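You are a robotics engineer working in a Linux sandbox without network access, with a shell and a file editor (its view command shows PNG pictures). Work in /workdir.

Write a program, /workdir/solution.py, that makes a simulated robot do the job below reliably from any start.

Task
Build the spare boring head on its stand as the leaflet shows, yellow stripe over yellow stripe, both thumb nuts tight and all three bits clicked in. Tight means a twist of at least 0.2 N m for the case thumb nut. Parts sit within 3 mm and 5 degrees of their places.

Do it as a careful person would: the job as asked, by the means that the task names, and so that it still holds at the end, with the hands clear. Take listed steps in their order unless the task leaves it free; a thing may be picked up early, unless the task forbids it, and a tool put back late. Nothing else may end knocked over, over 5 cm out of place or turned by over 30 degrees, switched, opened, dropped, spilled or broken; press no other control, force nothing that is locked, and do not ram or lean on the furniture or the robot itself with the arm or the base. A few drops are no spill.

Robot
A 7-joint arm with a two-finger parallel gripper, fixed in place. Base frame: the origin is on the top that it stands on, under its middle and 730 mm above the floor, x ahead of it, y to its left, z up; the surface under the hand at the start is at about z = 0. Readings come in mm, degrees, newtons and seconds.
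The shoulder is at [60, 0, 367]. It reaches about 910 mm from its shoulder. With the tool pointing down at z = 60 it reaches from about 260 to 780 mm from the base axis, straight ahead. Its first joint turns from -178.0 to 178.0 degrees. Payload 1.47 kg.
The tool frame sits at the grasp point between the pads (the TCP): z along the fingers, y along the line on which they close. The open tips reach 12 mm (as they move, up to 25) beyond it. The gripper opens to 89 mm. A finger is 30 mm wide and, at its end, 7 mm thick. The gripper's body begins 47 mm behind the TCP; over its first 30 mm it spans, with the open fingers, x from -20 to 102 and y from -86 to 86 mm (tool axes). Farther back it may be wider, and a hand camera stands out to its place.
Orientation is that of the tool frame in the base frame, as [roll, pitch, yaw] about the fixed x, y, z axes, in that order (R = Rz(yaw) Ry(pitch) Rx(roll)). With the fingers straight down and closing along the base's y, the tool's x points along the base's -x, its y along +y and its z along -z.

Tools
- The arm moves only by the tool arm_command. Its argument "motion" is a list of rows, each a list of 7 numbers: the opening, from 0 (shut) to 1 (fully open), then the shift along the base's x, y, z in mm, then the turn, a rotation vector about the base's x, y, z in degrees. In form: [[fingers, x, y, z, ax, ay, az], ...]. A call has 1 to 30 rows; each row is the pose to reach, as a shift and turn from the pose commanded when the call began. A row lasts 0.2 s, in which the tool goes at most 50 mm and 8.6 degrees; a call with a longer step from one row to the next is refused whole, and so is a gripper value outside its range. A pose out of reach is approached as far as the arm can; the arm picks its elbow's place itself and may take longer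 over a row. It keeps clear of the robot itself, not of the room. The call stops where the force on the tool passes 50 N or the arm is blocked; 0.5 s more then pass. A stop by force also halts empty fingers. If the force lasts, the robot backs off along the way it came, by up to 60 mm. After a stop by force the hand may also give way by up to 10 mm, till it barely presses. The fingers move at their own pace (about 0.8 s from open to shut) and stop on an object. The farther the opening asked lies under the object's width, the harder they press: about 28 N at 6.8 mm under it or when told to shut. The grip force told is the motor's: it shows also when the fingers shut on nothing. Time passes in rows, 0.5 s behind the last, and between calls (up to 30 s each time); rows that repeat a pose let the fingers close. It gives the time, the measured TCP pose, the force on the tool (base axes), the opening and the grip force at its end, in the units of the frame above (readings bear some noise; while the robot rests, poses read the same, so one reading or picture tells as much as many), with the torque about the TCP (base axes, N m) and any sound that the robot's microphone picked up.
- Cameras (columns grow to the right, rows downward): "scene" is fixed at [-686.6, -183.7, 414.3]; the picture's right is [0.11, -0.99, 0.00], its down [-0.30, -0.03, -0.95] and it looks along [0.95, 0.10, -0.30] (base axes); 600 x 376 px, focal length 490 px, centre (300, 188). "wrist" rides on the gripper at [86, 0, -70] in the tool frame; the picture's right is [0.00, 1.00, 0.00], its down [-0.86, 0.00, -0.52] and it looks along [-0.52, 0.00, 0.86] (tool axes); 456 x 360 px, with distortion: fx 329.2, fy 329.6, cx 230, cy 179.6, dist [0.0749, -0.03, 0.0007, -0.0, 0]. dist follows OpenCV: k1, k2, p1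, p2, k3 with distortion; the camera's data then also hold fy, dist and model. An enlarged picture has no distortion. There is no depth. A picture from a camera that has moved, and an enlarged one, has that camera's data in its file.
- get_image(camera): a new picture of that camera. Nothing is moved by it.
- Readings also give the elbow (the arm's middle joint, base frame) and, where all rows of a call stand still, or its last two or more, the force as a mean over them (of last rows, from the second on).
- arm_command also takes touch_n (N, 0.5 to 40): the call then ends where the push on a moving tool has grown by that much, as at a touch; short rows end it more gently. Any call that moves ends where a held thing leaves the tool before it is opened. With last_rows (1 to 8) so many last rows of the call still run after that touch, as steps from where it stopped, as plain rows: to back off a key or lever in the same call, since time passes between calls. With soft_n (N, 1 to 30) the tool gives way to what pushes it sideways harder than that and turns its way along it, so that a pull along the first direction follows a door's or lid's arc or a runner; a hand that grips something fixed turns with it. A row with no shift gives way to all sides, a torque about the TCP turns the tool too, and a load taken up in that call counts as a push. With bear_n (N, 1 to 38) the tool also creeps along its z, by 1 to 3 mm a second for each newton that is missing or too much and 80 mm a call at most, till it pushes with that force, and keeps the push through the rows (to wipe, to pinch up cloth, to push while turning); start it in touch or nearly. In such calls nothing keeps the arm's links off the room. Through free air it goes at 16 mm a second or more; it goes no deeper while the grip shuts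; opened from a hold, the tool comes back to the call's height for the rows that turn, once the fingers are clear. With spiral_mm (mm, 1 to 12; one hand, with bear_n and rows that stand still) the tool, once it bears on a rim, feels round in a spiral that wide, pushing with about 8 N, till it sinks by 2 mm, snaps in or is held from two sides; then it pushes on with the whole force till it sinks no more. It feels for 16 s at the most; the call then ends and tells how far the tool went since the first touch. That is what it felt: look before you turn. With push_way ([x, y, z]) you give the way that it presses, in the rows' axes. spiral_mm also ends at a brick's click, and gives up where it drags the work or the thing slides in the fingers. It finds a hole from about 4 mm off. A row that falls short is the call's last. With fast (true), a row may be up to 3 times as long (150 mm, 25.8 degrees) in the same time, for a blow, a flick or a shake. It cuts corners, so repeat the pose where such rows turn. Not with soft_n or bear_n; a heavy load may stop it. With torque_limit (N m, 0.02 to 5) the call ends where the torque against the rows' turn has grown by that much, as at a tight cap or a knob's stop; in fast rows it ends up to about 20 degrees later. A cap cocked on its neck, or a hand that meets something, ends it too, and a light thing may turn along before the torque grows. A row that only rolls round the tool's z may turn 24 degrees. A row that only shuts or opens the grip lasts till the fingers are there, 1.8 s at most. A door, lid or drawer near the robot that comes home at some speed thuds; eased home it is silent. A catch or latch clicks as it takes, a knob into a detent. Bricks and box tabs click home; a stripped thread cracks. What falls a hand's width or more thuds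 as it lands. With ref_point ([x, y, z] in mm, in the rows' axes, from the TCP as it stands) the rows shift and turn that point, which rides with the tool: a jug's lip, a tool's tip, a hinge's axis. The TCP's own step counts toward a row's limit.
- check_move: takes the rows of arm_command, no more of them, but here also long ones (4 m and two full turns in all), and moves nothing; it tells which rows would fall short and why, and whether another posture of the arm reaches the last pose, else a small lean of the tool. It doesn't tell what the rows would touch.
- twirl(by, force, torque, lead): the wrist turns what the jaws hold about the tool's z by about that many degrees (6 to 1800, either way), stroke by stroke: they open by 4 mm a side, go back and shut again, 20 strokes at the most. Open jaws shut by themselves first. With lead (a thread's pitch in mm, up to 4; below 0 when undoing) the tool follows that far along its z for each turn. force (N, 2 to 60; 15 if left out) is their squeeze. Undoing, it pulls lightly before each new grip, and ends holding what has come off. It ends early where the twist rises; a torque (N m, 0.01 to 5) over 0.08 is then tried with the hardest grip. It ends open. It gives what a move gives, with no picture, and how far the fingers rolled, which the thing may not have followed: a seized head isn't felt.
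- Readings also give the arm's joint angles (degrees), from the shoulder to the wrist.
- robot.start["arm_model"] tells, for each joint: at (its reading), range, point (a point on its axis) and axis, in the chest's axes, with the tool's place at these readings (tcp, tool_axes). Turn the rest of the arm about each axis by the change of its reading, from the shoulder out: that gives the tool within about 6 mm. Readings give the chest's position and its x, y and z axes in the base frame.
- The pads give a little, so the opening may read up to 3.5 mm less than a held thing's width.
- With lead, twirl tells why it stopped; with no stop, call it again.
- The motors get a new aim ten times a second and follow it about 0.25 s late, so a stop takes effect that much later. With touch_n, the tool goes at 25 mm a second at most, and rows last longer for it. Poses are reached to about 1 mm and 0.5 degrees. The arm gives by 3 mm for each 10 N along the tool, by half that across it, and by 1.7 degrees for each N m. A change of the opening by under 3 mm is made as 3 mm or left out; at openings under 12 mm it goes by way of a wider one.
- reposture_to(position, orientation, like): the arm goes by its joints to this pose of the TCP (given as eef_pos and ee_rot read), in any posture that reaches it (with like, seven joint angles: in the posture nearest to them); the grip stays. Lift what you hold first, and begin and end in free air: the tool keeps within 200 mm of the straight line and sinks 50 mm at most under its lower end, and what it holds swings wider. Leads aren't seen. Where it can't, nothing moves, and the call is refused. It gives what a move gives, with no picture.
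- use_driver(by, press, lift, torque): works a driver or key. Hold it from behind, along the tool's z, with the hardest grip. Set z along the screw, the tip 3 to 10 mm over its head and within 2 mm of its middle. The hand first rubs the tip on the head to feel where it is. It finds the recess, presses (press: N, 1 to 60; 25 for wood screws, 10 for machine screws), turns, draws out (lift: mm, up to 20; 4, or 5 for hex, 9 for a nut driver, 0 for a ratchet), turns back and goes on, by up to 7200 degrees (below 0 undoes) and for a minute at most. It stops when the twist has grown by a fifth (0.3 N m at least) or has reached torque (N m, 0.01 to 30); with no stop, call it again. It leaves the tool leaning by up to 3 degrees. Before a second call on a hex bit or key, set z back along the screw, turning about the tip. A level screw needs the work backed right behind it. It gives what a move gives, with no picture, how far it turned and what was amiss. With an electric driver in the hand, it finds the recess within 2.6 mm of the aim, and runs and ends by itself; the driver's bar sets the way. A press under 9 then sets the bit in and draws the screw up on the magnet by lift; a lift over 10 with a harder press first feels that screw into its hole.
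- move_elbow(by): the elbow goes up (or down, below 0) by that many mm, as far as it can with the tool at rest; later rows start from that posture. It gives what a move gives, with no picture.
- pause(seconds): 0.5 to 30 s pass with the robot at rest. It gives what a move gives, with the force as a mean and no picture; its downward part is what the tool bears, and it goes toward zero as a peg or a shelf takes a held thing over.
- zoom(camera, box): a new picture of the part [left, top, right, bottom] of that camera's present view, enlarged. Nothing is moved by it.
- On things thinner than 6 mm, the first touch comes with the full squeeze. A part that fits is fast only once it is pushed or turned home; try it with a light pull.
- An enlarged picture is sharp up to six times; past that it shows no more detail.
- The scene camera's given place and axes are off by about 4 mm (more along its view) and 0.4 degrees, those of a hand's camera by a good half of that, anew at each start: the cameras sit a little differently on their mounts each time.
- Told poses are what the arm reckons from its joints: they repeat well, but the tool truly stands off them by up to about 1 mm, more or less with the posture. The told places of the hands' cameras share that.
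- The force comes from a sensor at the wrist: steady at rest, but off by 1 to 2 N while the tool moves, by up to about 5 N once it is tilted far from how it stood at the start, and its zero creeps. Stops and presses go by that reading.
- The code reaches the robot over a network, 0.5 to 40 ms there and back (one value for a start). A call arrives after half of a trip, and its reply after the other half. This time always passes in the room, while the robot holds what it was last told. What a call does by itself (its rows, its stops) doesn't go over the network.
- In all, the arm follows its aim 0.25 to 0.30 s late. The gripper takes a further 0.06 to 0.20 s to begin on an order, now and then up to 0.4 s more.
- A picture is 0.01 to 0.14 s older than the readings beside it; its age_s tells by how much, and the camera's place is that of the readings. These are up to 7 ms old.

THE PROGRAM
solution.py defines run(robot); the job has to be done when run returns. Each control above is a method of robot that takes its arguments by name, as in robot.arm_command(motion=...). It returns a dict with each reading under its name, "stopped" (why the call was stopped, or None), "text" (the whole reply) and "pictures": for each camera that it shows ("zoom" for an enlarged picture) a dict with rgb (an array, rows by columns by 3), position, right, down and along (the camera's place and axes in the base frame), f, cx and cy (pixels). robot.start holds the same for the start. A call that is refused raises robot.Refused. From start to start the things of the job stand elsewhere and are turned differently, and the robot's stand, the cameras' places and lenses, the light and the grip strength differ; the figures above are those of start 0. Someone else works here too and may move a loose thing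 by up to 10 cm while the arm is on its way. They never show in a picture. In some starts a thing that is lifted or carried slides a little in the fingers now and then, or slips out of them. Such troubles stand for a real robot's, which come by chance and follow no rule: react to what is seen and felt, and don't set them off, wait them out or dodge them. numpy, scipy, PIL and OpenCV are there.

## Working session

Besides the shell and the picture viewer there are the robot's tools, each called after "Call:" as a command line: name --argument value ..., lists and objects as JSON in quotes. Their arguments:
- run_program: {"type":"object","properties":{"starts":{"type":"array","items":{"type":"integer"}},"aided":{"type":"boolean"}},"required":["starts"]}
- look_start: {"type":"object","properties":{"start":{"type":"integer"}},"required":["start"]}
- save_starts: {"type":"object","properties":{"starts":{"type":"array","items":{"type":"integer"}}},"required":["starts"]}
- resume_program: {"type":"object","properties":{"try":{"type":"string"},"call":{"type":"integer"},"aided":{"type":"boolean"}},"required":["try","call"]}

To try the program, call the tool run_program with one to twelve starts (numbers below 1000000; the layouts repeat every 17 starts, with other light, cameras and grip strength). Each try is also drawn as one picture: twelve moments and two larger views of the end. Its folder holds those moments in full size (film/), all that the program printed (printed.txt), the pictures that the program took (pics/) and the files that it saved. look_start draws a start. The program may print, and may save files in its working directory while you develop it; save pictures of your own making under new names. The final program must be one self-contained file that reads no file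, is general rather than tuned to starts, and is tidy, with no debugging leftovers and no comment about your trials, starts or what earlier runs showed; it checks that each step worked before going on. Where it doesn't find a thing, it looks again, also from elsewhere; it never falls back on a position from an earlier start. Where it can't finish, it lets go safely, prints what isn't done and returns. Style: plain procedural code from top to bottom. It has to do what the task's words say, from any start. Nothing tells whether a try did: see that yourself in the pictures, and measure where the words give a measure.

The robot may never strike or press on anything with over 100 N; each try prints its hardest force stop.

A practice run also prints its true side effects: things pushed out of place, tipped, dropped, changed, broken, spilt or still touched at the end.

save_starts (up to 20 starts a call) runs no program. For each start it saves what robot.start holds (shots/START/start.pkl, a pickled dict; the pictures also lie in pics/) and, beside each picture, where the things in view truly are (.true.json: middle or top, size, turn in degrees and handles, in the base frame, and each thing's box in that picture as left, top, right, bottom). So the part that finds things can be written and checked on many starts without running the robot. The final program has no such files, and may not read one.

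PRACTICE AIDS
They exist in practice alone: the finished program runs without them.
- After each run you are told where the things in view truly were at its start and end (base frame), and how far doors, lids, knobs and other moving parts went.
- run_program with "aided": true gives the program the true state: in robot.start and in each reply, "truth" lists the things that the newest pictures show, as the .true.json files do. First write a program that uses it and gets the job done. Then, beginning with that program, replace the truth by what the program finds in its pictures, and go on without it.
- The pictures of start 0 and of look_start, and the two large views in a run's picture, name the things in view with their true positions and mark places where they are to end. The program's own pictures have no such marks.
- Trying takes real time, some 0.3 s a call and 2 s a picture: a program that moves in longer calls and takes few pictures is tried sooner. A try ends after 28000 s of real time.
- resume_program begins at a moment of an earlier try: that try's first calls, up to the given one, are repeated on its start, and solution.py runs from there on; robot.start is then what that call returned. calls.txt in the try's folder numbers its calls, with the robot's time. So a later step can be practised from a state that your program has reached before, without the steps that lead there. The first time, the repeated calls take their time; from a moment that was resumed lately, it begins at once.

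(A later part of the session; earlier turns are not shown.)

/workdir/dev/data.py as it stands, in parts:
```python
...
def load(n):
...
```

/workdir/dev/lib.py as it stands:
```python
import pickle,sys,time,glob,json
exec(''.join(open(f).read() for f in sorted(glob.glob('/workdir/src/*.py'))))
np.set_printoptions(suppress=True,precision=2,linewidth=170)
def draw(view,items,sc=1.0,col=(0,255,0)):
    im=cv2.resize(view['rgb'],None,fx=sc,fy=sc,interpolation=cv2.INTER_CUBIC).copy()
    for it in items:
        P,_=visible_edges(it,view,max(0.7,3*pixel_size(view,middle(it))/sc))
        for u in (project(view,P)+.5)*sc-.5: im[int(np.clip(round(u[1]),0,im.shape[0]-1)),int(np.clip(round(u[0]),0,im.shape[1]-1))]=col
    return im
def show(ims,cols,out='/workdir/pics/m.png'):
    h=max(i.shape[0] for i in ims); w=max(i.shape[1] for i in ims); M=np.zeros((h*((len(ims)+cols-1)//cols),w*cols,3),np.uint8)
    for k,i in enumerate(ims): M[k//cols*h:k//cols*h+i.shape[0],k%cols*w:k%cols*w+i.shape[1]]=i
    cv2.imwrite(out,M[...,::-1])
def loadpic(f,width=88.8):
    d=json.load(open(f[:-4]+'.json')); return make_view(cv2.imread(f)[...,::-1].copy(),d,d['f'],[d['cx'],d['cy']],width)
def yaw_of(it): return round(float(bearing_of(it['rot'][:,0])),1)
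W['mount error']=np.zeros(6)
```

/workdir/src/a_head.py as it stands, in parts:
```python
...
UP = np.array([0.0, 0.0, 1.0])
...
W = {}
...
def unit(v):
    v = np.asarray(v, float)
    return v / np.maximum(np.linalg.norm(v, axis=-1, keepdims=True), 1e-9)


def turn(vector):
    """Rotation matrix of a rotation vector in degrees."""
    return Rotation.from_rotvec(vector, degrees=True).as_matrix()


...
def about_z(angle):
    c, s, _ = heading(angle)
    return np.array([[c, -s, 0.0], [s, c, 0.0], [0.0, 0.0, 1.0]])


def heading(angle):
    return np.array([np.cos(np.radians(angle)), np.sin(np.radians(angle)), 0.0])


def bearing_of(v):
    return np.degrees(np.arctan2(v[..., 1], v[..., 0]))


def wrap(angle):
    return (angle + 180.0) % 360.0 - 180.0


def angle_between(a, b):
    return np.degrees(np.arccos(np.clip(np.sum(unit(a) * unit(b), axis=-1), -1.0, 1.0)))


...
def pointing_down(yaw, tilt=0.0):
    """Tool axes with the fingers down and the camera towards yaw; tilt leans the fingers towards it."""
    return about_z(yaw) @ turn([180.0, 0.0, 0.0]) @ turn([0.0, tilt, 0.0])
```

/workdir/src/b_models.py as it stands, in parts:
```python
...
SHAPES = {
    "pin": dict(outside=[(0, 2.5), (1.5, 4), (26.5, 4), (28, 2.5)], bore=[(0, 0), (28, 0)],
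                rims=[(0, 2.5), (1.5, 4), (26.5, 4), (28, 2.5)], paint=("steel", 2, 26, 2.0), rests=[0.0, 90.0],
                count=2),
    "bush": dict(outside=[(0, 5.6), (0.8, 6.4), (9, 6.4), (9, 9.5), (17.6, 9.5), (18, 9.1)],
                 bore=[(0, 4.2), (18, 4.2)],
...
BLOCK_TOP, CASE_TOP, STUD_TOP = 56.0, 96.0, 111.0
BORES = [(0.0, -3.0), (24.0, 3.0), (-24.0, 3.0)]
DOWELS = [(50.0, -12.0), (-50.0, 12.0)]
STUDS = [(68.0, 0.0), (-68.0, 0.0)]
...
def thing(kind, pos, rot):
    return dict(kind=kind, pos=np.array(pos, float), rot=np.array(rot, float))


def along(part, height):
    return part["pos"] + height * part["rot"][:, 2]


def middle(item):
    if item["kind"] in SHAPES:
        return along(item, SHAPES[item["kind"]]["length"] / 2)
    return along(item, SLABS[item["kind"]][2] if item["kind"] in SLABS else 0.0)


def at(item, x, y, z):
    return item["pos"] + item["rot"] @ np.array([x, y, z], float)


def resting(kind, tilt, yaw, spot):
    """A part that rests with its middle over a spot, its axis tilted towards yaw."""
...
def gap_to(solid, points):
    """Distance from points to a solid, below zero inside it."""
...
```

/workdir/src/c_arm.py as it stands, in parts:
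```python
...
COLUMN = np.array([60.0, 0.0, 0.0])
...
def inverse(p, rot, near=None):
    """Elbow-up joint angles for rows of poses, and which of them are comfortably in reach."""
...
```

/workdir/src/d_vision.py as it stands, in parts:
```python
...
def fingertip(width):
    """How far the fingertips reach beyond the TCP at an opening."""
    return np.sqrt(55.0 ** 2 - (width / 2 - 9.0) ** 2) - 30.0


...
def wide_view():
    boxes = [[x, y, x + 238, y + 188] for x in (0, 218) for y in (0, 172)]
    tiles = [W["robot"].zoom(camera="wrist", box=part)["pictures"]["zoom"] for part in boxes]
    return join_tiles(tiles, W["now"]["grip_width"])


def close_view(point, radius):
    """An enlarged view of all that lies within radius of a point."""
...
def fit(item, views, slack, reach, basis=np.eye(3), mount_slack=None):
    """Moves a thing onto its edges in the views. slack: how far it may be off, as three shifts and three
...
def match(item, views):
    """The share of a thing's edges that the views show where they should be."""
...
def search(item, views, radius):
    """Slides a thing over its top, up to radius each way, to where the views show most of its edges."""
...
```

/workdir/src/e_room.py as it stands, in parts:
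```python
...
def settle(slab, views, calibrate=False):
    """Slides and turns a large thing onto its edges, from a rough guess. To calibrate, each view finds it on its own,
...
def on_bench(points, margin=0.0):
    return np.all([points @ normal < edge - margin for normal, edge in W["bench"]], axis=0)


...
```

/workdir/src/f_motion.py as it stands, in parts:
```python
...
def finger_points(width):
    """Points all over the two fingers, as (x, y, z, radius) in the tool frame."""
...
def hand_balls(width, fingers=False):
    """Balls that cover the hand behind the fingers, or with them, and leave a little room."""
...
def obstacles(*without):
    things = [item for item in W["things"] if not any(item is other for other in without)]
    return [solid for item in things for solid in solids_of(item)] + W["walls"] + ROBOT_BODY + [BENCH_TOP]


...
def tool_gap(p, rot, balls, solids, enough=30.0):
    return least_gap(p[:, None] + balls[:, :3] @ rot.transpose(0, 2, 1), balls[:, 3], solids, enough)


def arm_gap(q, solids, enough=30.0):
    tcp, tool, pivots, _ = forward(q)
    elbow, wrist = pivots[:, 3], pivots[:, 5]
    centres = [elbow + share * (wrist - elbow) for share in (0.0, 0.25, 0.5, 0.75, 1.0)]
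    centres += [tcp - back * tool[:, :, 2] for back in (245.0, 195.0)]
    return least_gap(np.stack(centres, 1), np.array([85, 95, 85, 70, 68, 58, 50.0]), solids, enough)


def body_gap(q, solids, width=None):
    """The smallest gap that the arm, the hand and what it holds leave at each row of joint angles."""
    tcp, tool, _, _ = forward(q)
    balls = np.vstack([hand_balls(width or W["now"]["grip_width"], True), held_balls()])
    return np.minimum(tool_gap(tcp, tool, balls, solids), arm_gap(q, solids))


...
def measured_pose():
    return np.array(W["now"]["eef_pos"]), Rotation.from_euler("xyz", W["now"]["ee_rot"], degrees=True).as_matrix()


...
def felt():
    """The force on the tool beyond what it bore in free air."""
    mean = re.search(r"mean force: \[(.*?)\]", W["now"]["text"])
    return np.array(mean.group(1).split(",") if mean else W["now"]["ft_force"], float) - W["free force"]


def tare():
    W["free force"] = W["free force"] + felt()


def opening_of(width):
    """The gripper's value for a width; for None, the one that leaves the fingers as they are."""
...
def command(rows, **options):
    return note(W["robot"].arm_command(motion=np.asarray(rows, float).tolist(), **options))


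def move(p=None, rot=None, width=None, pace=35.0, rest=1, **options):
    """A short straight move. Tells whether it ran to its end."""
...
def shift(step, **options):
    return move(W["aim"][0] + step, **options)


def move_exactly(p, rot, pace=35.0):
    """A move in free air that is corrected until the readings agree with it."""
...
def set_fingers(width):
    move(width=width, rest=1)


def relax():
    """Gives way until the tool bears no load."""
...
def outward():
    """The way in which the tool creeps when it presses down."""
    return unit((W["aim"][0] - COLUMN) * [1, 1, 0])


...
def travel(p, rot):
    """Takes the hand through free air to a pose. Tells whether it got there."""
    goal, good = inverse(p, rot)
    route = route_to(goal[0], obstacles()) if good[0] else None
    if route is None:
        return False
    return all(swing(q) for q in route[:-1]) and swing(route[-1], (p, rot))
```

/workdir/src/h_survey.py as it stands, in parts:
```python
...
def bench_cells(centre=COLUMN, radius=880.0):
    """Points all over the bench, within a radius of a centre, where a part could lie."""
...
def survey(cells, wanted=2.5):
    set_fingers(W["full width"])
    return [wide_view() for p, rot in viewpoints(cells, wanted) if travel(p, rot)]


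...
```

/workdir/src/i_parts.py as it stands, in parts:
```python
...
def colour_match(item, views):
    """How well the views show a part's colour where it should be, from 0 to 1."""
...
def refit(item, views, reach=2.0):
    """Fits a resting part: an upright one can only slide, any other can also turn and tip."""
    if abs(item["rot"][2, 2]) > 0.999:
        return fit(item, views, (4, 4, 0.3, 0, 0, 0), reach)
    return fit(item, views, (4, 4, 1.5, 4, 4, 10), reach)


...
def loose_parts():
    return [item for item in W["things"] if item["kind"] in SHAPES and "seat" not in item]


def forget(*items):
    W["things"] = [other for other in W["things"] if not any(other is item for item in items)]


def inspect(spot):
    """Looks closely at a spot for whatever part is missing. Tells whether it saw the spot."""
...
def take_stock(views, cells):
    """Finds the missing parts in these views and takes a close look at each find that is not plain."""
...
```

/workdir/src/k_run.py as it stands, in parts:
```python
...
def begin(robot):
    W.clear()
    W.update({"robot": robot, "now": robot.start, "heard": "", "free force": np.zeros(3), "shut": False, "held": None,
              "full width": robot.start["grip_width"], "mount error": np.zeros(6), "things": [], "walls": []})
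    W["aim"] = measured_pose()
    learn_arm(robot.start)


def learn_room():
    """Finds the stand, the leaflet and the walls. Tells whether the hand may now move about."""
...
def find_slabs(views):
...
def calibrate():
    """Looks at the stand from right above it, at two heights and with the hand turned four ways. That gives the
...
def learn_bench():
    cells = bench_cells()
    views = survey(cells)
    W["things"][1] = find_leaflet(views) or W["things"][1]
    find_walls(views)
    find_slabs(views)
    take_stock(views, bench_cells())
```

```bash
cd /workdir && cat > src/g_grasp.py <<'E'


# ---------------------------------------------------------------- choosing how to hold a thing
# A grip is (lean, height, side, depth): the fingers lean by that much against the thing's axis and take it at a
# height on it, which then lies side mm off the pads' middle and depth mm behind their tips.
# HOLDS gives each thing's width, the stretch of that width, and the heights and depths of its straight grips.

HOLDS = {"pin": (8.0, (1.5, 26.5), [(23, 6)]),
         "bush": (19.0, (9.0, 17.6), [(15.5, 4.5)]),
         "drive spindle": (15.0, (34.0, 67.0), [(57, 10), (62, 6)]),
         "side spindle": (15.0, (25.0, 58.0), [(48, 10), (53, 6)]),
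         "bearing": (21.0, (0.5, 11.5), [(7.5, 5.5)]),
         "case": (48.0, (22.0, 40.0), [(32, 12)]),
         "nut": (26.0, (5.0, 18.0), [(12, 6)]),
         "drill": (10.0, (12.0, 32.0), [(30, 5)]),
         "cup bit": (35.0, (45.0, 54.0), [(49.5, 6)])}
SPINS = np.arange(0.0, 360.0, 7.5)
HOVER = 70.0


def tool_poses(item, grip, spins):
    """Where the tool stands when it holds a thing with a grip, for each turn about the thing's axis."""
    lean, height, side, depth = grip
    rot = item["rot"] @ turn(np.outer(spins, UP)) @ pointing_down(0.0, lean)
    return along(item, height) - rot @ [side, 0.0, fingertip(HOLDS[item["kind"]][0]) - depth], rot


@functools.lru_cache(maxsize=None)
def grips_for(kind, lean):
    """The grips of a kind of thing at a lean, and what each costs: the less of it the pads cover, the more."""
    width, (low, high), straight = HOLDS[kind]
    if lean == 0:
        rows = [(rank + abs(side) / 5, 0, height, side, depth) for rank, (height, depth) in enumerate(straight)
                for side in (0, 4, -4, 8, -8)]
        return np.array(rows, float)[:, 1:], np.array(rows)[:, 0]
    side, depth = (part.ravel() for part in np.meshgrid(np.arange(-26.0, 26.1, 1.0), np.arange(-10.0, 12.1, 0.75)))
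    cosine, sine, _ = heading(lean)
    line = np.linspace(low - high, high - low, 60) / 2
    x, back = side[:, None] + line * sine, depth[:, None] + line * cosine
    inside = np.clip(np.minimum(15 - np.abs(x), back) / 3.0, 0, 1)
    covered = inside.mean(axis=1) * (high - low)
    keep = (covered > 2.2) & (inside.max(axis=1) > 0.6)
    if "spindle" in kind:
        keep &= (high - low) / 2 - depth * cosine - side * sine - 15 * abs(sine) > 2.0 if abs(lean) <= 90 else False
    grips = np.c_[np.full(len(side), lean), np.full(len(side), (low + high) / 2), side, depth]
    return grips[keep], (2.5 + abs(lean) / 14 + 16 / np.maximum(covered, 0.1) + np.abs(side) / 12)[keep]


def spins_of(item):
    return np.array(item.get("spins", [0.0, 180.0] if item["kind"] == "case" else SPINS))


def upright_enough(rot):
    return (rot[:, 2, 2] < -0.42) & (np.abs(rot[:, 2, 1]) < 0.3)


def tip_heights(item, grips):
    """How high above the thing's lowest point the fingertips can stay with each of these grips of one lean."""
    rot = tool_poses(item, grips[0], spins_of(item))[1]
    x, y, z = rot[upright_enough(rot), 2].T
    tips = np.outer(grips[:, 3], z) - np.outer(grips[:, 2], x) - 15 * np.abs(x) - (HOLDS[item["kind"]][0] / 2 + 10) * np.abs(y)
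    heights, radii = SHAPES[item["kind"]]["outside"].T if item["kind"] in SHAPES else (0.0, 0.0)
    axis = item["rot"][:, 2]
    lowest = np.min(heights * axis[2] - radii * np.hypot(*axis[:2]))
    return tips.max(axis=1, initial=-np.inf) + grips[:, 1] * axis[2] - lowest


def rate_poses(p, rot, widths, solids, ways, least):
    """What each pose of the tool costs; infinite where the hand or the arm has no room, there or at the end of one
    of the ways (steps in the base frame) that lead off from it. A top that the fingers come down on may be nearer
    to them than a side."""
    costs = np.full(len(p), np.inf)
    rows = np.flatnonzero(upright_enough(rot))
    ways = [np.broadcast_to(way, p.shape) for way in ways]
    if len(rows):
        room = tool_gap(p[rows], rot[rows], hand_balls(max(widths)), solids, 15.0)
        rows, room = rows[room > 0], room[room > 0]
    fingers, gaps = np.vstack([finger_points(width) for width in widths]), np.full(len(rows), 8.0)
    for step in [0 * p] + [length * unit(way) for way in ways for length in (6.0, 16.0, 35.0)]:
        if len(rows):
            gaps = np.minimum(gaps, tool_gap((p + step)[rows] + 1.5 * UP, rot[rows], fingers, solids[:-1], 8.0))
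            keep = (gaps > least) & ((p[rows, 2:] + rot[rows, 2] @ fingers[:, :3].T).min(axis=1) > 0.3)
            rows, room, gaps = rows[keep], room[keep], gaps[keep]
    if len(rows):
        q, good = inverse(p[rows], rot[rows])
        room = np.minimum(room, arm_gap(q, solids, 15.0))
        for way in ways:
            beyond, fine = inverse(p[rows] + way[rows], rot[rows], q)
            good &= fine & (body_gap(beyond, solids, max(widths)) > 0)
        strain = np.maximum(np.abs(q[:, 6]) - 120, 0) / 40 + np.abs(wrap(q[:, 4])) / 60 + np.abs(q[:, 6]) / 400
        tight = 9 / (gaps + 1.2 - least) + 6 / (np.maximum(room, 0) + 2)
        costs[rows] = np.where(good & (room > 0), tight + strain + 8 * np.abs(rot[rows, 2, 1]), np.inf)
    return costs


def rate_taking(item, grip, solids, least):
    """The least cost of taking a thing with a grip, with the spin and the opening for it."""
    spins, width = spins_of(item), HOLDS[item["kind"]][0]
    p, rot = tool_poses(item, grip, spins)
    for spare in (10.0, 5.0):
        costs = rate_poses(p, rot, [width, width + spare], solids, [-HOVER * rot[:, :, 2], 50 * UP], least)
        if np.isfinite(costs.min()):
            break
    return costs.min() + 2 * (spare < 10), spins[costs.argmin()], width + spare


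def rate_placing(goal, grip, solids):
    """The least cost of setting a thing at a goal with a grip, with the spin for it."""
    spins, width = spins_of(goal), HOLDS[goal["kind"]][0]
    p, rot = tool_poses(goal, grip, spins)
    costs = rate_poses(p, rot, [width, width + 5.0], solids, [-45 * rot[:, :, 2], (goal["travel"] + 30) * UP], 1.2)
    return costs.min(), spins[costs.argmin()]


def choices(item, goals, leans):
    """Promising grips with their goals, cheapest first. A goal's "drop" is how far above it the thing may be let go."""
    found = []
    for lean in leans:
        grips, costs = grips_for(item["kind"], lean)
        if not len(grips):
            continue
        free = (tip_heights(item, grips) > 0.6) | item.get("sunk", False)
        for goal in goals:
            drops = np.maximum(0.8 - goal.get("overhang", 0) - tip_heights(goal, grips), 0)
            total = np.where(free & (drops <= goal["drop"]), costs + 5 * drops / max(goal["drop"], 1), np.inf)
            for _ in range(10 if lean == 0 else 4):
                k = total.argmin()
                if np.isfinite(total[k]):
                    found.append((total[k], grips[k], dict(goal, pos=goal["pos"] + drops[k] * UP)))
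                total[np.linalg.norm(grips - grips[k], axis=1) < 3.0] = np.inf
    return sorted(found, key=lambda choice: choice[0])


def plan_move(item, goals, leans, least):
    """The best way to take a thing and set it at one of the goals, or None."""
    solids, best, takings = obstacles(item), None, {}
    for cost, grip, goal in choices(item, goals, leans):
        if best and cost + 3.2 > best["cost"]:
            break
        if grip.tobytes() not in takings:
            takings[grip.tobytes()] = rate_taking(item, grip, solids, least)
        taking, take, opening = takings[grip.tobytes()]
        if cost + taking + 1.5 < (best["cost"] if best else np.inf):
            placing, put = rate_placing(goal, grip, solids)
            if cost + taking + placing < (best["cost"] if best else np.inf):
                best = dict(cost=cost + taking + placing, item=item, grip=grip, take=take, opening=opening, goal=goal, put=put)
    return best


def free_spots(item, count=3):
    """Places on the bench with much room round them, in easy reach."""
    spots = np.array([COLUMN + r * heading(a) for r in range(300, 600, 35) for a in range(-100, 101, 5)])
    solids = obstacles(item)[:-1]
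    room = np.min([gap_to(solid, spots + height * UP) for solid in solids for height in (10, 120)], axis=0)
    merit = np.minimum(room, 150) - 0.15 * np.abs(np.linalg.norm(spots - COLUMN, axis=1) - 430)
    merit -= 0.02 * np.linalg.norm(spots - W["stand"]["pos"], axis=1) + 1000 * ~on_bench(spots, 90.0)
    chosen = []
    for _ in range(count):
        chosen.append(spots[merit.argmax()])
        merit[np.linalg.norm(spots - chosen[-1], axis=1) < 80] -= 1000
    return chosen


def bench_goals(item, standing):
    """Poses on free parts of the bench in which a thing could be set down, standing or lying."""
    kind, spots = item["kind"], free_spots(item)
    if kind == "case":
        return [dict(thing(kind, spot, about_z(bearing_of(spot - COLUMN))), travel=0.0, drop=0.0) for spot in spots]
    if standing:
        drop = 5.0 if kind in ("bush", "nut", "bearing") else 0.0
        return [dict(resting(kind, 0.0, 0.0, spot), travel=0.0, drop=drop) for spot in spots if 0 in SHAPES[kind]["rests"]]
    return [dict(resting(kind, SHAPES[kind]["lies"], bearing_of(spot - COLUMN) + yaw, spot), travel=0.0, drop=12.0)
            for spot in spots[:2] for yaw in (0, 180, 90, -90)]


LEANS = [0] + [sign * lean for lean in range(10, 176, 5) for sign in (1, -1)]


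def plan_next_move(item, seat, least):
    """Into its seat if that can be done, be it only a little way; else onto the bench for a better grip."""
    kind = item["kind"]
    plan = plan_move(item, [seat], [0] if kind in ("bearing", "nut", "bush") else LEANS, least)
    if not plan and kind == "pin":
        started = dict(seat, pos=seat["pos"] + (seat["travel"] - 4.5) * UP, travel=4.5)
        plan = plan_move(item, [started], LEANS, least)
    if not plan and kind != "drill":
        plan = plan_move(item, bench_goals(item, True), LEANS, least)
    return plan or plan_move(item, bench_goals(item, False), LEANS, least)
E
python3 - <<'E'
import numpy as np
exec(open('/workdir/dev/lib.py').read())
# sign check: part axis in tool frame for a lean
it=thing('pin',[0,0,0],np.eye(3))
p,rot=tool_poses(it,(30,14,5,4),[0.0]); print(rot[0].T@UP, (along(it,14)-p[0])@rot[0])
E
```

```text
[ 0.5   0.   -0.87] [ 5.   -0.   20.77]
```

```bash
cd /workdir && python3 - <<'E'
p='src/g_grasp.py'; s=open(p).read()
s=s.replace('''"bearing": (21.0, (0.5, 11.5), [(7.5, 5.5)])''','''"bearing": (21.0, (0.5, 11.5), [(8.0, 4.5)])''')
s=s.replace('''drops = np.maximum(0.8 - goal.get("overhang", 0) - tip_heights(goal, grips), 0)''','''drops = np.maximum(goal.get("tips", 0.8) - tip_heights(goal, grips), 0)''')
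s=s.replace('''travel=4.5)''','''travel=4.5, tips=-2.0)''')
s=s.replace('''for side in (0, 4, -4, 8, -8)]''','''for side in ((0,) if kind == "nut" else (0, 4, -4, 8, -8))]''')
open(p,'w').write(s)
E
cat > src/j_hand.py <<'E'


# ---------------------------------------------------------------- taking, carrying and setting down

def loose(kind):
    return [item for item in W["things"] if item["kind"] == kind and "seat" not in item]


def solids_near(item):
    return [solid for solid in obstacles(item)[:-1] if gap_to(solid, middle(item)) < 110]


def look_for(kind, spot=None):
    """Looks for one more thing of a kind: at a spot, then round it, then all over the bench."""
    known = len(loose(kind))
    if spot is not None and kind in SHAPES:
        inspect(spot)
    for centre, radius in [(spot, 150.0)] * (spot is not None) + [(COLUMN, 880.0)] * 2:
        if len(loose(kind)) > known:
            break
        views = survey(bench_cells(centre, radius), 3.0)
        if views:
            find_slabs(views)
            take_stock(views, bench_cells(centre, radius))
    return len(loose(kind)) > known


def look_again(item):
    """A loose thing as the hand sees it from where it hovers, or None if it is no longer there."""
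    item = dict(item, behind=[solid for solid in solids_near(item) if solid["half"].max() > 6 and not item.get("sunk")])
    if item["kind"] == "case":
        seen = settle(item, [wide_view()])
        return seen if seen["match"] > 0.55 else None
    views = [close_view(middle(item), SHAPES[item["kind"]]["length"] / 2 + 22.0)]
    seen = max((refit(guess, views) for guess in (item, search(item, views, 12.0))), key=lambda guess: guess["match"])
    return seen if seen["match"] * colour_match(seen, views) > 0.45 * SHAPES[item["kind"]].get("whole", 1.0) else None


def holding(kind):
    return abs(W["now"]["grip_width"] - HOLDS[kind][0] + 0.7) < 3.0


def in_hand():
    """The held thing in the base frame."""
    p, rot = measured_pose()
    return thing(W["held"]["kind"], p + rot @ W["held"]["pos"], rot @ W["held"]["rot"])


def note_hold(item):
    """Notes how a thing lies in the tool's frame, squared up between the pads."""
    p, rot = measured_pose()
    held = thing(item["kind"], (item["pos"] - p) @ rot, rot.T @ item["rot"])
    centre = middle(held)
    across = held["rot"][:, 1] * np.sign(held["rot"][1, 1]) if item["kind"] == "case" else unit(
        np.cross(held["rot"][:, 2], np.cross([0.0, 1.0, 0.0], held["rot"][:, 2])))
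    square = turn(np.degrees(np.cross(across, [0.0, 1.0, 0.0])))
    W["held"] = thing(item["kind"], centre * [1, 0, 1] + square @ (held["pos"] - centre), square @ held["rot"])


def back_off(distance):
    return shift(-distance * W["aim"][1][:, 2], pace=18.0)


def let_go(opening):
    set_fingers(opening)
    W["held"] = None
    back_off(45.0)


def close_on(item, grip, spin):
    """Comes down round a thing from where the hand hovers and shuts the fingers. Tells whether they hold it."""
    p, rot = (part[0] for part in tool_poses(item, grip, [spin]))
    way, opening = rot[:, 2], W["now"]["grip_width"]
    move_exactly(p - way * ((p - measured_pose()[0]) @ way), rot)
    tare()
    if move(p - 3.0 * way, pace=5.0, touch_n=6.0):
        move(W["aim"][0] + p - measured_pose()[0], pace=1.0, touch_n=3.0, rest=2)
    if (p - measured_pose()[0]) @ way < 2.5:
        if felt()[2] > 1.5:
            shift((0.35 * felt()[2] + 0.3) * UP)
        set_fingers(0.0)
        if holding(item["kind"]):
            note_hold(item)
            return True
    let_go(opening)
    return False


def take(plan):
    """Takes a loose thing and lifts it. Where it is not as expected, it is looked for and nothing is taken."""
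    item, grip = plan["item"], plan["grip"]
    p, rot = (part[0] for part in tool_poses(item, grip, [plan["take"]]))
    set_fingers(plan["opening"])
    if not travel(p - HOVER * rot[:, 2], rot):
        item["troubles"] = item.get("troubles", 0) + 1
        return False
    seen, spot = look_again(item), middle(item)
    if seen:
        item.update(pos=seen["pos"], rot=seen["rot"])
        if np.linalg.norm(middle(item) - spot) > 3.5:
            return False
    forget(item)
    if seen and close_on(item, grip, plan["take"]):
        shift(22.0 * UP, pace=7.0, rest=0) and shift(28.0 * UP, pace=14.0)
        if holding(item["kind"]):
            return True
        W["held"] = None
    look_for(item["kind"], spot)
    return False


def check_hold():
    """Looks at how the held thing lies between the pads now. Tells whether it was made out."""
    part, (_, rot) = in_hand(), measured_pose()
    length = SHAPES[part["kind"]]["length"] if part["kind"] in SHAPES else 150.0
    views = [close_view(middle(part), length / 2 + 14.0)]
    basis = np.column_stack([np.cross(rot[:, 1], part["rot"][:, 2]), rot[:, 1], part["rot"][:, 2]])
    seen = fit(part, views, (0.3, 0.1, 1.5, 0.1, 1.0, 0.0), 1.2, basis)
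    W["last"] = part, seen, views
    return True


def pose_for(goal, rot, height):
    """The pose near these tool axes at which the held thing stands a height above a goal."""
    held = W["held"]
    if held["kind"] == "case":
        rot = goal["rot"] @ held["rot"].T
    else:
        rot = turn(np.degrees(np.cross(rot @ held["rot"][:, 2], goal["rot"][:, 2]))) @ rot
    return goal["pos"] + height * UP - rot @ held["pos"], rot


def height_above(goal):
    return in_hand()["pos"][2] - goal["pos"][2]


def carry(plan):
    """Brings the held thing to just above its goal. Tells whether it is there."""
    goal = plan["goal"]
    rot = tool_poses(goal, plan["grip"], [plan["put"]])[1][0]
    for _ in range(3):
        if holding(goal["kind"]) and travel(*pose_for(goal, rot, goal["travel"] + 30.0)):
            break
    else:
        return False
    if not (holding(goal["kind"]) and check_hold() and move_exactly(*pose_for(goal, rot, goal["travel"] + 3.0), pace=14.0)):
        return False
    tare()
    return holding(goal["kind"])


def set_down(plan):
    """Lowers the held thing onto the bench and leaves it there."""
    goal = plan["goal"]
    shift(-(height_above(goal) + 1.5) * UP, pace=0.8, touch_n=2.0, rest=2)
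    shift(0.3 * max(felt()[2] - 1.0 - 5.0 * (goal["kind"] == "case"), 0.0) * UP)
    let_go(HOLDS[goal["kind"]][0] + 8.0)
    item = thing(goal["kind"], goal["pos"], goal["rot"])
    if goal["kind"] in SHAPES:
        axis = goal["rot"][:, 2]
        item = resting(goal["kind"], angle_between(axis, UP), bearing_of(axis), middle(goal) * [1, 1, 0])
    W["things"].append(dict(item, sure=True))


def put_aside():
    """Gets rid of the held thing: on a free part of the bench if it is still in the fingers. Tells where it is."""
    part = in_hand()
    if holding(part["kind"]):
        shift(40.0 * UP, pace=10.0)
        p, rot = measured_pose()
        for spot in free_spots(None):
            if travel(spot + 110.0 * UP, about_z(bearing_of(spot - COLUMN) - bearing_of(p - COLUMN)) @ rot):
                break
        for _ in range(6):
            if not shift(-55.0 * UP, pace=2.0, touch_n=2.5):
                break
        part = in_hand()
        let_go(HOLDS[part["kind"]][0] + 12.0)
    W["held"] = None
    return np.r_[middle(part)[:2], 12.0]
E
cat > src/j_seat.py <<'E'


# ---------------------------------------------------------------- getting a part home in its seat

def sideways():
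    return felt() * [1.0, 1.0, 0.0]


def give_for(force):
    """The shift of the aim that brings the push down to a force and takes the side load off."""
    return (force - felt()[2]) * (-0.33 * UP - 0.16 * outward()) + 0.14 * sideways()


def push(force, depth, until=None):
    """Pushes straight down with a growing force, at most depth further, until a sound is heard."""
    floor, W["heard"] = measured_pose()[0][2] - depth, ""
    for _ in range(25):
        if until and until in W["heard"] or felt()[2] > force - 1.5 or measured_pose()[0][2] < floor:
            break
        if not shift(give_for(min(force, max(felt()[2], 0.0) + 6.0)), rest=2):
            break
    return bool(until) and until in W["heard"]


def wobble(force, lean):
    """Bears down while the held part's axis goes round on a narrow cone."""
    phase, on = np.arange(1, 31) * np.pi / 3, np.r_[np.ones(28), 0.0, 0.0]
    rows = np.zeros((30, 7))
    rows[:, 0], rows[:, 1:3] = opening_of(None), give_for(force)[:2]
    rows[:, 4], rows[:, 5] = lean * on * np.cos(phase), lean * on * np.sin(phase)
    command(rows, bear_n=force, push_way=[0.0, 0.0, -1.0], ref_point=(middle(in_hand()) - measured_pose()[0]).tolist())
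    W["aim"] = measured_pose()


def feel_for_hole():
    rows = [[opening_of(None), 0.0, 0.0, 0.0, 0.0, 0.0, 0.0]] * 3
    command(rows, bear_n=9.0, spiral_mm=4.0, push_way=[0.0, 0.0, -1.0])
    W["aim"] = measured_pose()
    relax()


def work_down(goal):
    """Lowers the held part into or onto its seat as far as it goes. Tells whether it got past the rim."""
    kind, searches, idle = goal["kind"], 0, 0
    entered = goal["travel"] - 2.5
    for _ in range(8):
        shift(-min(height_above(goal) + 1.5, 56.0) * UP, pace=2.0, touch_n=4.0 + 2.0 * (kind == "case"), rest=2)
        if height_above(goal) < 0.8 or not holding(kind):
            return holding(kind)
        if np.linalg.norm(sideways()) > 1.5:
            shift(give_for(0.0) + 0.1 * sideways(), rest=2)
        elif felt()[2] > 2.0 and (height_above(goal) < entered or searches == 2):
            break
        elif felt()[2] > 2.0:
            searches += 1
            feel_for_hole()
    while idle < 2 and 0.8 < height_above(goal) < entered and holding(kind):
        before = height_above(goal)
        wobble(13.0, 3.5 if kind == "bearing" else 0.4 if kind == "case" else 1.5)
        idle += before - height_above(goal) < 0.7
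    return holding(kind) and height_above(goal) < entered


def height_in_seat(seat):
    """How far above its place a part stands in its seat, by a look from where the hand is; None if it isn't there."""
    kind, highest = seat["kind"], seat["travel"] + 3.0
    item = dict(thing(kind, seat["pos"], seat["rot"]), behind=solids_near(seat) if kind in SHAPES else [])
    size = SHAPES[kind]["length"] if kind in SHAPES else 170.0
    views = [close_view(middle(item) + highest / 3 * UP, size / 2 + highest / 3 + 12.0)]
    guesses = sorted((dict(item, pos=item["pos"] + height * UP) for height in np.arange(-1.0, highest, 0.7)),
                     key=lambda guess: -match(guess, views))
    seen = max((fit(guess, views, (0.02, 0.02, 2.0, 0, 0, 0), 1.0) for guess in guesses[:3]), key=lambda guess: guess["match"])
    W["last"] = item, seen, views
    there = seen["match"] * (colour_match(seen, views) if kind in SHAPES else 1.0) > 0.35
    return seen["pos"][2] - seat["pos"][2] if there else None


def press(seat, height, force, until=None):
    """Presses on a part's top with the shut fingertips."""
    top = along(seat, SHAPES[seat["kind"]]["length"]) + fingertip(0.0) * UP
    rot = np.array([pointing_down(yaw) for yaw in SPINS])
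    costs = rate_poses(np.tile(top + 0.5 * UP, (len(rot), 1)), rot, [0.0], obstacles(seat), [(height + 45.0) * UP], 0.3)
    rot = rot[np.argmin(costs + np.abs(wrap(SPINS - bearing_of(measured_pose()[1][:, 0]))) / 90)]
    set_fingers(0.0)
    if np.isinf(costs.min()) or not travel(top + (height + 30.0) * UP, rot):
        return False
    move_exactly(top + (height + 4.0) * UP, rot)
    tare()
    shift(-(height + 6.0) * UP, pace=1.5, touch_n=3.0, rest=2)
    heard = push(force, height + 4.0, until)
    relax()
    back_off(45.0)
    return heard


def grip_in_seat(seat, height):
    """Takes a straight, fresh hold of a part that stands in its seat. Tells whether it has it."""
    item = dict(seat, pos=seat["pos"] + height * UP)
    solids, width = obstacles(seat), HOLDS[seat["kind"]][0]
    for grip in sorted(grips_for(seat["kind"], 0)[0], key=lambda grip: abs(grip[2])):
        cost, spin = rate_placing(seat, grip, solids)
        if np.isfinite(cost):
            p, rot = (part[0] for part in tool_poses(item, grip, [spin]))
            set_fingers(width + 5.5)
            return travel(p + 45.0 * UP, rot) and close_on(item, grip, spin)
    return False


def drive_home(seat):
    """Checks how deep a part sits and helps it on until it is home. Gives its last height, None if it is gone."""
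    kind = seat["kind"]
    height = height_in_seat(seat)
    for attempt in range(6):
        if height is None or height < (1.0 if attempt < 2 else 1.8):
            break
        if kind in ("pin", "bush") or "spindle" in kind and attempt % 2:
            press(seat, height, 25.0 if attempt == 0 else 45.0)
        elif grip_in_seat(seat, height):
            work_down(seat)
            relax()
            let_go(HOLDS[kind][0] + 5.5)
        height = height_in_seat(seat)
    return height


def click_in(seat):
    """Pushes the held bit down until it snaps in, and lets go. Tells whether it did."""
    heard = "snap" in W["heard"] or push(24.0, height_above(seat) + 2.0, "snap")
    relax()
    let_go(HOLDS[seat["kind"]][0] + 6.0)
    for _ in range(2):
        height = None if heard else height_in_seat(seat)
        heard = heard or height is not None and press(seat, height, 47.0, "snap")
    return heard


# ---------------------------------------------------------------- the thumb nuts

PITCH = 1.25


def allow_for_turning(seat):
    """Notes in a nut's seat the spin from which the hand can turn farthest clockwise, and how far that is."""
    rolls = np.arange(-156.0, 157.0, 12.0)
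    spins = bearing_of(seat["pos"] - COLUMN) - rolls - bearing_of(seat["rot"][:, 0])
    p, rot = tool_poses(seat, grips_for("nut", 0)[0][0], spins)
    free = np.isfinite(rate_poses(p, rot, [26.0, 35.0], obstacles(seat), [50 * UP], 1.2))
    runs = [(count, -abs(rolls[k] + 6 * count), k) for k in range(len(rolls)) for count in range(1, 15)
            if k + count < len(rolls) and free[k:k + count + 1].all()]
    count, _, first = max(runs, default=(2, 0, len(rolls) // 2))
    seat.update(spins=[spins[first]], span=12.0 * count)


def twist():
    return W["now"]["moment"][2] - W["free twist"]


def stroke(angle, pace=24.0, **options):
    """Turns the held nut clockwise and follows it down its thread. Tells whether it turned all the way."""
    count = int(np.ceil(abs(angle) / pace))
    shares = np.minimum(np.arange(1, count + 2) / count, 1.0)
    rows = np.zeros((len(shares), 7))
    rows[:, 3], rows[:, 6] = -shares * angle * PITCH / 360.0, -shares * angle
    stopped = command(rows, **options)["stopped"]
    W["aim"] = measured_pose()
    return not stopped


def fresh_hold(p, rot):
    """Opens the fingers round a nut, rolls the hand back to a pose and shuts them again."""
    set_fingers(34.0)
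    start, start_rot = W["aim"]
    angle = (bearing_of(rot[:, 0]) - bearing_of(start_rot[:, 0]) + 90.0) % 360.0 - 90.0
    shares = np.linspace(0, 1, int(abs(angle) / 23.0) + 2)[1:]
    command([[opening_of(None), 0.0, 0.0, 0.0, 0.0, 0.0, share * angle] for share in shares])
    W["aim"] = measured_pose()
    move(p, rot, rest=0)
    tare()
    W["free twist"] = W["now"]["moment"][2]
    set_fingers(0.0)


def screw_down(seat):
    """Runs the held nut down its stud and tightens it. Tells whether it took a twist well over 0.2 N m."""
    p, rot = (part[0] for part in tool_poses(seat, grips_for("nut", 0)[0][0], seat["spins"]))
    shift(-(height_above(seat) - 3.0) * UP, pace=1.0, touch_n=2.5, rest=2)
    stroke(seat["span"], 12.0, bear_n=4.0)
    relax()
    tight = False
    for _ in range(int(4600 / seat["span"])):
        fresh_hold(p, rot)
        if not holding("nut"):
            break
        p = p + 0.12 * sideways()
        if not stroke(seat["span"], torque_limit=0.15) or twist() > 0.15:
            fresh_hold(p, rot)
            stroke(min(seat["span"], 48.0), 4.0, torque_limit=0.3)
            tight = twist() > 0.23
            if tight:
                break
    let_go(34.0)
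    return tight
E
cat >> src/k_run.py <<'E'


def next_plan(seat):
    """The best next move of a loose part of the seat's kind. Failing that, a part that is in the way is moved off;
    failing that too, the fingers may brush past things."""
    parts = sorted(loose(seat["kind"]), key=lambda item: (item.get("troubles", 0), -round(item["rot"][2, 2], 1)))
    for least in (1.2, 0.0, -1.5):
        for item in parts:
            plan = plan_next_move(item, seat, least)
            if plan:
                return plan
        near = [other for other in loose_parts() if 0 < np.linalg.norm(middle(other) - middle(parts[0])) < 70]
        for other in sorted(near, key=lambda other: np.linalg.norm(middle(other) - middle(parts[0]))):
            standing = other["rot"][2, 2] > 0.99 and other["kind"] != "drill"
            plan = plan_move(other, bench_goals(other, standing), [0] if standing else LEANS, least)
            if plan:
                return plan
    return None


def finish(seat, goal):
    """Brings the part that the hand holds over its seat home and makes sure of it. Tells whether it is done."""
    kind, done, W["heard"] = seat["kind"], True, ""
    if kind != "nut" and not work_down(goal):
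        return False
    if kind == "nut":
        done = screw_down(seat)
    elif kind in ("drill", "cup bit"):
        done = click_in(seat)
    else:
        relax()
        let_go(HOLDS[kind][0] + 5.5)
    W["things"].append(seat)
    height = height_in_seat(seat) if kind in ("nut", "drill", "cup bit") else drive_home(seat)
    if done and height is not None and height < 2.4:
        return True
    forget(seat)
    if height is not None:
        W["things"].append(dict(thing(kind, seat["pos"] + height * UP, seat["rot"]), sure=True, sunk=True))
    return False


def fill(seat):
    """Fetches a part for a seat and fits it. Tells whether that worked."""
    kind = seat["kind"]
    if kind == "nut":
        allow_for_turning(seat)
    for _ in range(12):
        plan = (loose(kind) or look_for(kind)) and next_plan(seat)
        if not plan:
            return False
        if not take(plan):
            continue
        if carry(plan):
            if "seat" not in plan["goal"]:
                set_down(plan)
            elif finish(seat, plan["goal"]):
                return True
        if W["held"]:
            look_for(plan["item"]["kind"], put_aside())
    return False


# The leaflet's steps: the part, its places on the stand, the height of its lower end when it is home and when it
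# first meets its seat, and how far above that end the fingertips have to stay.
STEPS = [("pin", DOWELS, 44.0, BLOCK_TOP, 13.0), ("bush", BORES, 47.0, BLOCK_TOP, 10.0),
         ("drive spindle", BORES[:1], 42.0, 65.0, 0.0), ("side spindle", BORES[1:], 51.0, 65.0, 0.0),
         ("bearing", BORES, 76.0, 110.0, 0.0), ("case", [(0.0, 0.0)], BLOCK_TOP, STUD_TOP, 0.0),
         ("nut", STUDS, CASE_TOP, STUD_TOP, 0.0), ("drill", BORES[1:], 91.0, 110.0, 21.0),
         ("cup bit", BORES[:1], 91.0, 110.0, 21.0)]


def all_seats():
    return [dict(thing(kind, at(W["stand"], x, y, z), W["stand"]["rot"]), seat=True, travel=mouth - z, drop=0.0, tips=tips)
            for kind, places, z, mouth, tips in STEPS for x, y in places]


def withdraw():
    if W["held"]:
        put_aside()
    p, rot = measured_pose()
    if p[2] < 260.0:
        travel(np.r_[p[:2], 280.0], pointing_down(bearing_of(rot[:, 0]))) or back_off(60.0)


def run(robot):
    begin(robot)
    if not (learn_room() and calibrate()):
        print("Not done: the stand and its leaflet were not found, so nothing was built.")
        return
    learn_bench()
    seats = all_seats()
    while seats and fill(seats[0]):
        seats.pop(0)
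    withdraw()
    print("Not done: " + ", ".join(seat["kind"] for seat in seats) if seats else "The boring head is built.")
E
cat > dev/t10.py <<'E'
exec(open('/workdir/dev/data.py').read())
for n in map(int,sys.argv[1:]):
    sv,truth=room(n); W['things']=pickle.load(open(f'/tmp/things{n}.pkl','rb')); W['stand']=W['things'][0]
    for it in W['things']:
        if it['kind']=='bearing' and it['rot'][2,2]<0: it.update(resting('bearing',0,0,middle(it)*[1,1,0]+[0,0,it['pos'][2]-12]))
    out=[]; t0=time.time()
    for seat in all_seats():
        if seat['kind']=='nut': allow_for_turning(seat); out.append(f"span{seat['span']:.0f}") if seat['span']<168 else 0
        for k in range(5):
            t1=time.time(); pl=loose(seat['kind']) and next_plan(seat)
            if not pl: out.append('NONE '+seat['kind']); W['things'].append(seat); break
            it,g=pl['item'],pl['goal']; forget(it)
            if pl['grip'][0]!=0 or 'seat' not in g or pl['cost']>9:
                out.append(f"{it['kind'][:5]}@{angle_between(it['rot'][:,2],UP):.0f}->{'S' if 'seat' in g else 'B'}{angle_between(g['rot'][:,2],UP):.0f}z{g['pos'][2]:.0f} {pl['grip'][[0,2,3]].tolist()} c{pl['cost']:.0f} o{pl['opening']-HOLDS[it['kind']][0]:.0f} {time.time()-t1:.0f}s")
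            if 'seat' in g: W['things'].append(seat); break
            ax=g['rot'][:,2]; W['things'].append(resting(g['kind'],angle_between(ax,UP),bearing_of(ax),middle(g)*[1,1,0]) if g['kind'] in SHAPES else thing(g['kind'],g['pos'],g['rot']))
    print(n,round(time.time()-t0),' | '.join(out),flush=True)
E
export OMP_NUM_THREADS=1 OPENBLAS_NUM_THREADS=1; (timeout 550 python3 dev/t10.py 0 1 2 3 4 5 6 7 8 > /tmp/a.txt 2>&1 &  timeout 550 python3 dev/t10.py 9 10 11 12 13 14 15 16 > /tmp/b.txt 2>&1; wait); cat /tmp/a.txt /tmp/b.txt
```

```text
0 96 NONE pin | NONE pin | bush@0->B0z0 [30.0, -6.0, 7.25] c13 o10 3s | bush@0->B0z0 [-10.0, 0.0, 7.25] c9 o10 2s | bush@0->B0z0 [0.0, 0.0, 4.5] c4 o10 1s | bush@0->B0z0 [0.0, 0.0, 4.5] c3 o10 1s | bush@0->B0z0 [-10.0, 0.0, 7.25] c8 o10 1s | bush@0->B0z0 [0.0, 0.0, 4.5] c3 o10 1s | bush@0->B0z0 [0.0, 0.0, 4.5] c3 o10 1s | bush@0->B0z0 [-10.0, 0.0, 7.25] c8 o10 1s | bush@0->B0z0 [0.0, 0.0, 4.5] c3 o10 1s | bush@0->B0z0 [0.0, 0.0, 4.5] c3 o10 1s | bush@0->B0z0 [-10.0, 0.0, 7.25] c8 o10 1s | bush@0->B0z0 [0.0, 0.0, 4.5] c3 o10 1s | bush@0->B0z0 [0.0, 0.0, 4.5] c3 o10 1s | bush@0->B0z0 [-10.0, 0.0, 7.25] c8 o10 1s | bush@0->B0z0 [0.0, 0.0, 4.5] c3 o10 1s | drive@0->S0z42 [-10.0, 0.0, 11.75] c7 o10 1s | side @0->S0z51 [-25.0, 0.0, 2.75] c10 o10 6s | NONE side spindle | beari@0->B0z0 [-10.0, 1.0, 2.75] c9 o10 2s | beari@0->B0z0 [-10.0, 1.0, 2.75] c9 o10 1s | beari@0->B0z0 [-10.0, 1.0, 2.75] c9 o10 1s | beari@0->B0z0 [0.0, 0.0, 4.5] c3 o10 1s | beari@0->B0z0 [0.0, 0.0, 4.5] c3 o10 1s | beari@0->B0z0 [0.0, 0.0, 4.5] c3 o10 1s | beari@0->B0z0 [0.0, 0.0, 4.5] c3 o10 1s | beari@0->B0z0 [0.0, 0.0, 4.5] c3 o10 1s | beari@0->B0z0 [0.0, 0.0, 4.5] c3 o10 1s | beari@0->B0z0 [0.0, 0.0, 4.5] c3 o10 1s | beari@0->B0z0 [0.0, 0.0, 4.5] c3 o10 1s | beari@0->B0z0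 [0.0, 0.0, 4.5] c3 o10 1s | beari@0->B0z0 [0.0, 0.0, 4.5] c3 o10 1s | beari@0->B0z0 [0.0, 0.0, 4.5] c3 o10 1s | beari@0->B0z0 [0.0, 0.0, 4.5] c3 o10 1s | case@0->S0z56 [-25.0, 0.0, 11.75] c9 o10 2s | span24 | nut@0->B0z0 [-10.0, 3.0, 8.75] c12 o10 2s | nut@0->B0z0 [0.0, 0.0, 6.0] c3 o10 0s | nut@0->B0z0 [0.0, 0.0, 6.0] c3 o10 0s | nut@0->B0z0 [0.0, 0.0, 6.0] c3 o10 0s | nut@0->B0z0 [0.0, 0.0, 6.0] c3 o10 0s | span24 | nut@0->B0z0 [0.0, 0.0, 6.0] c3 o10 0s | nut@0->B0z0 [0.0, 0.0, 6.0] c3 o10 0s | nut@0->B0z0 [0.0, 0.0, 6.0] c3 o10 0s | nut@0->B0z0 [0.0, 0.0, 6.0] c3 o10 0s | nut@0->B0z0 [0.0, 0.0, 6.0] c3 o10 0s | drill@0->S0z91 [-10.0, 0.0, -1.75] c10 o10 3s | drill@0->S0z91 [-15.0, 2.0, -2.5] c11 o10 4s | cup b@75->S0z91 [-25.0, 0.0, 7.25] c13 o10 5s
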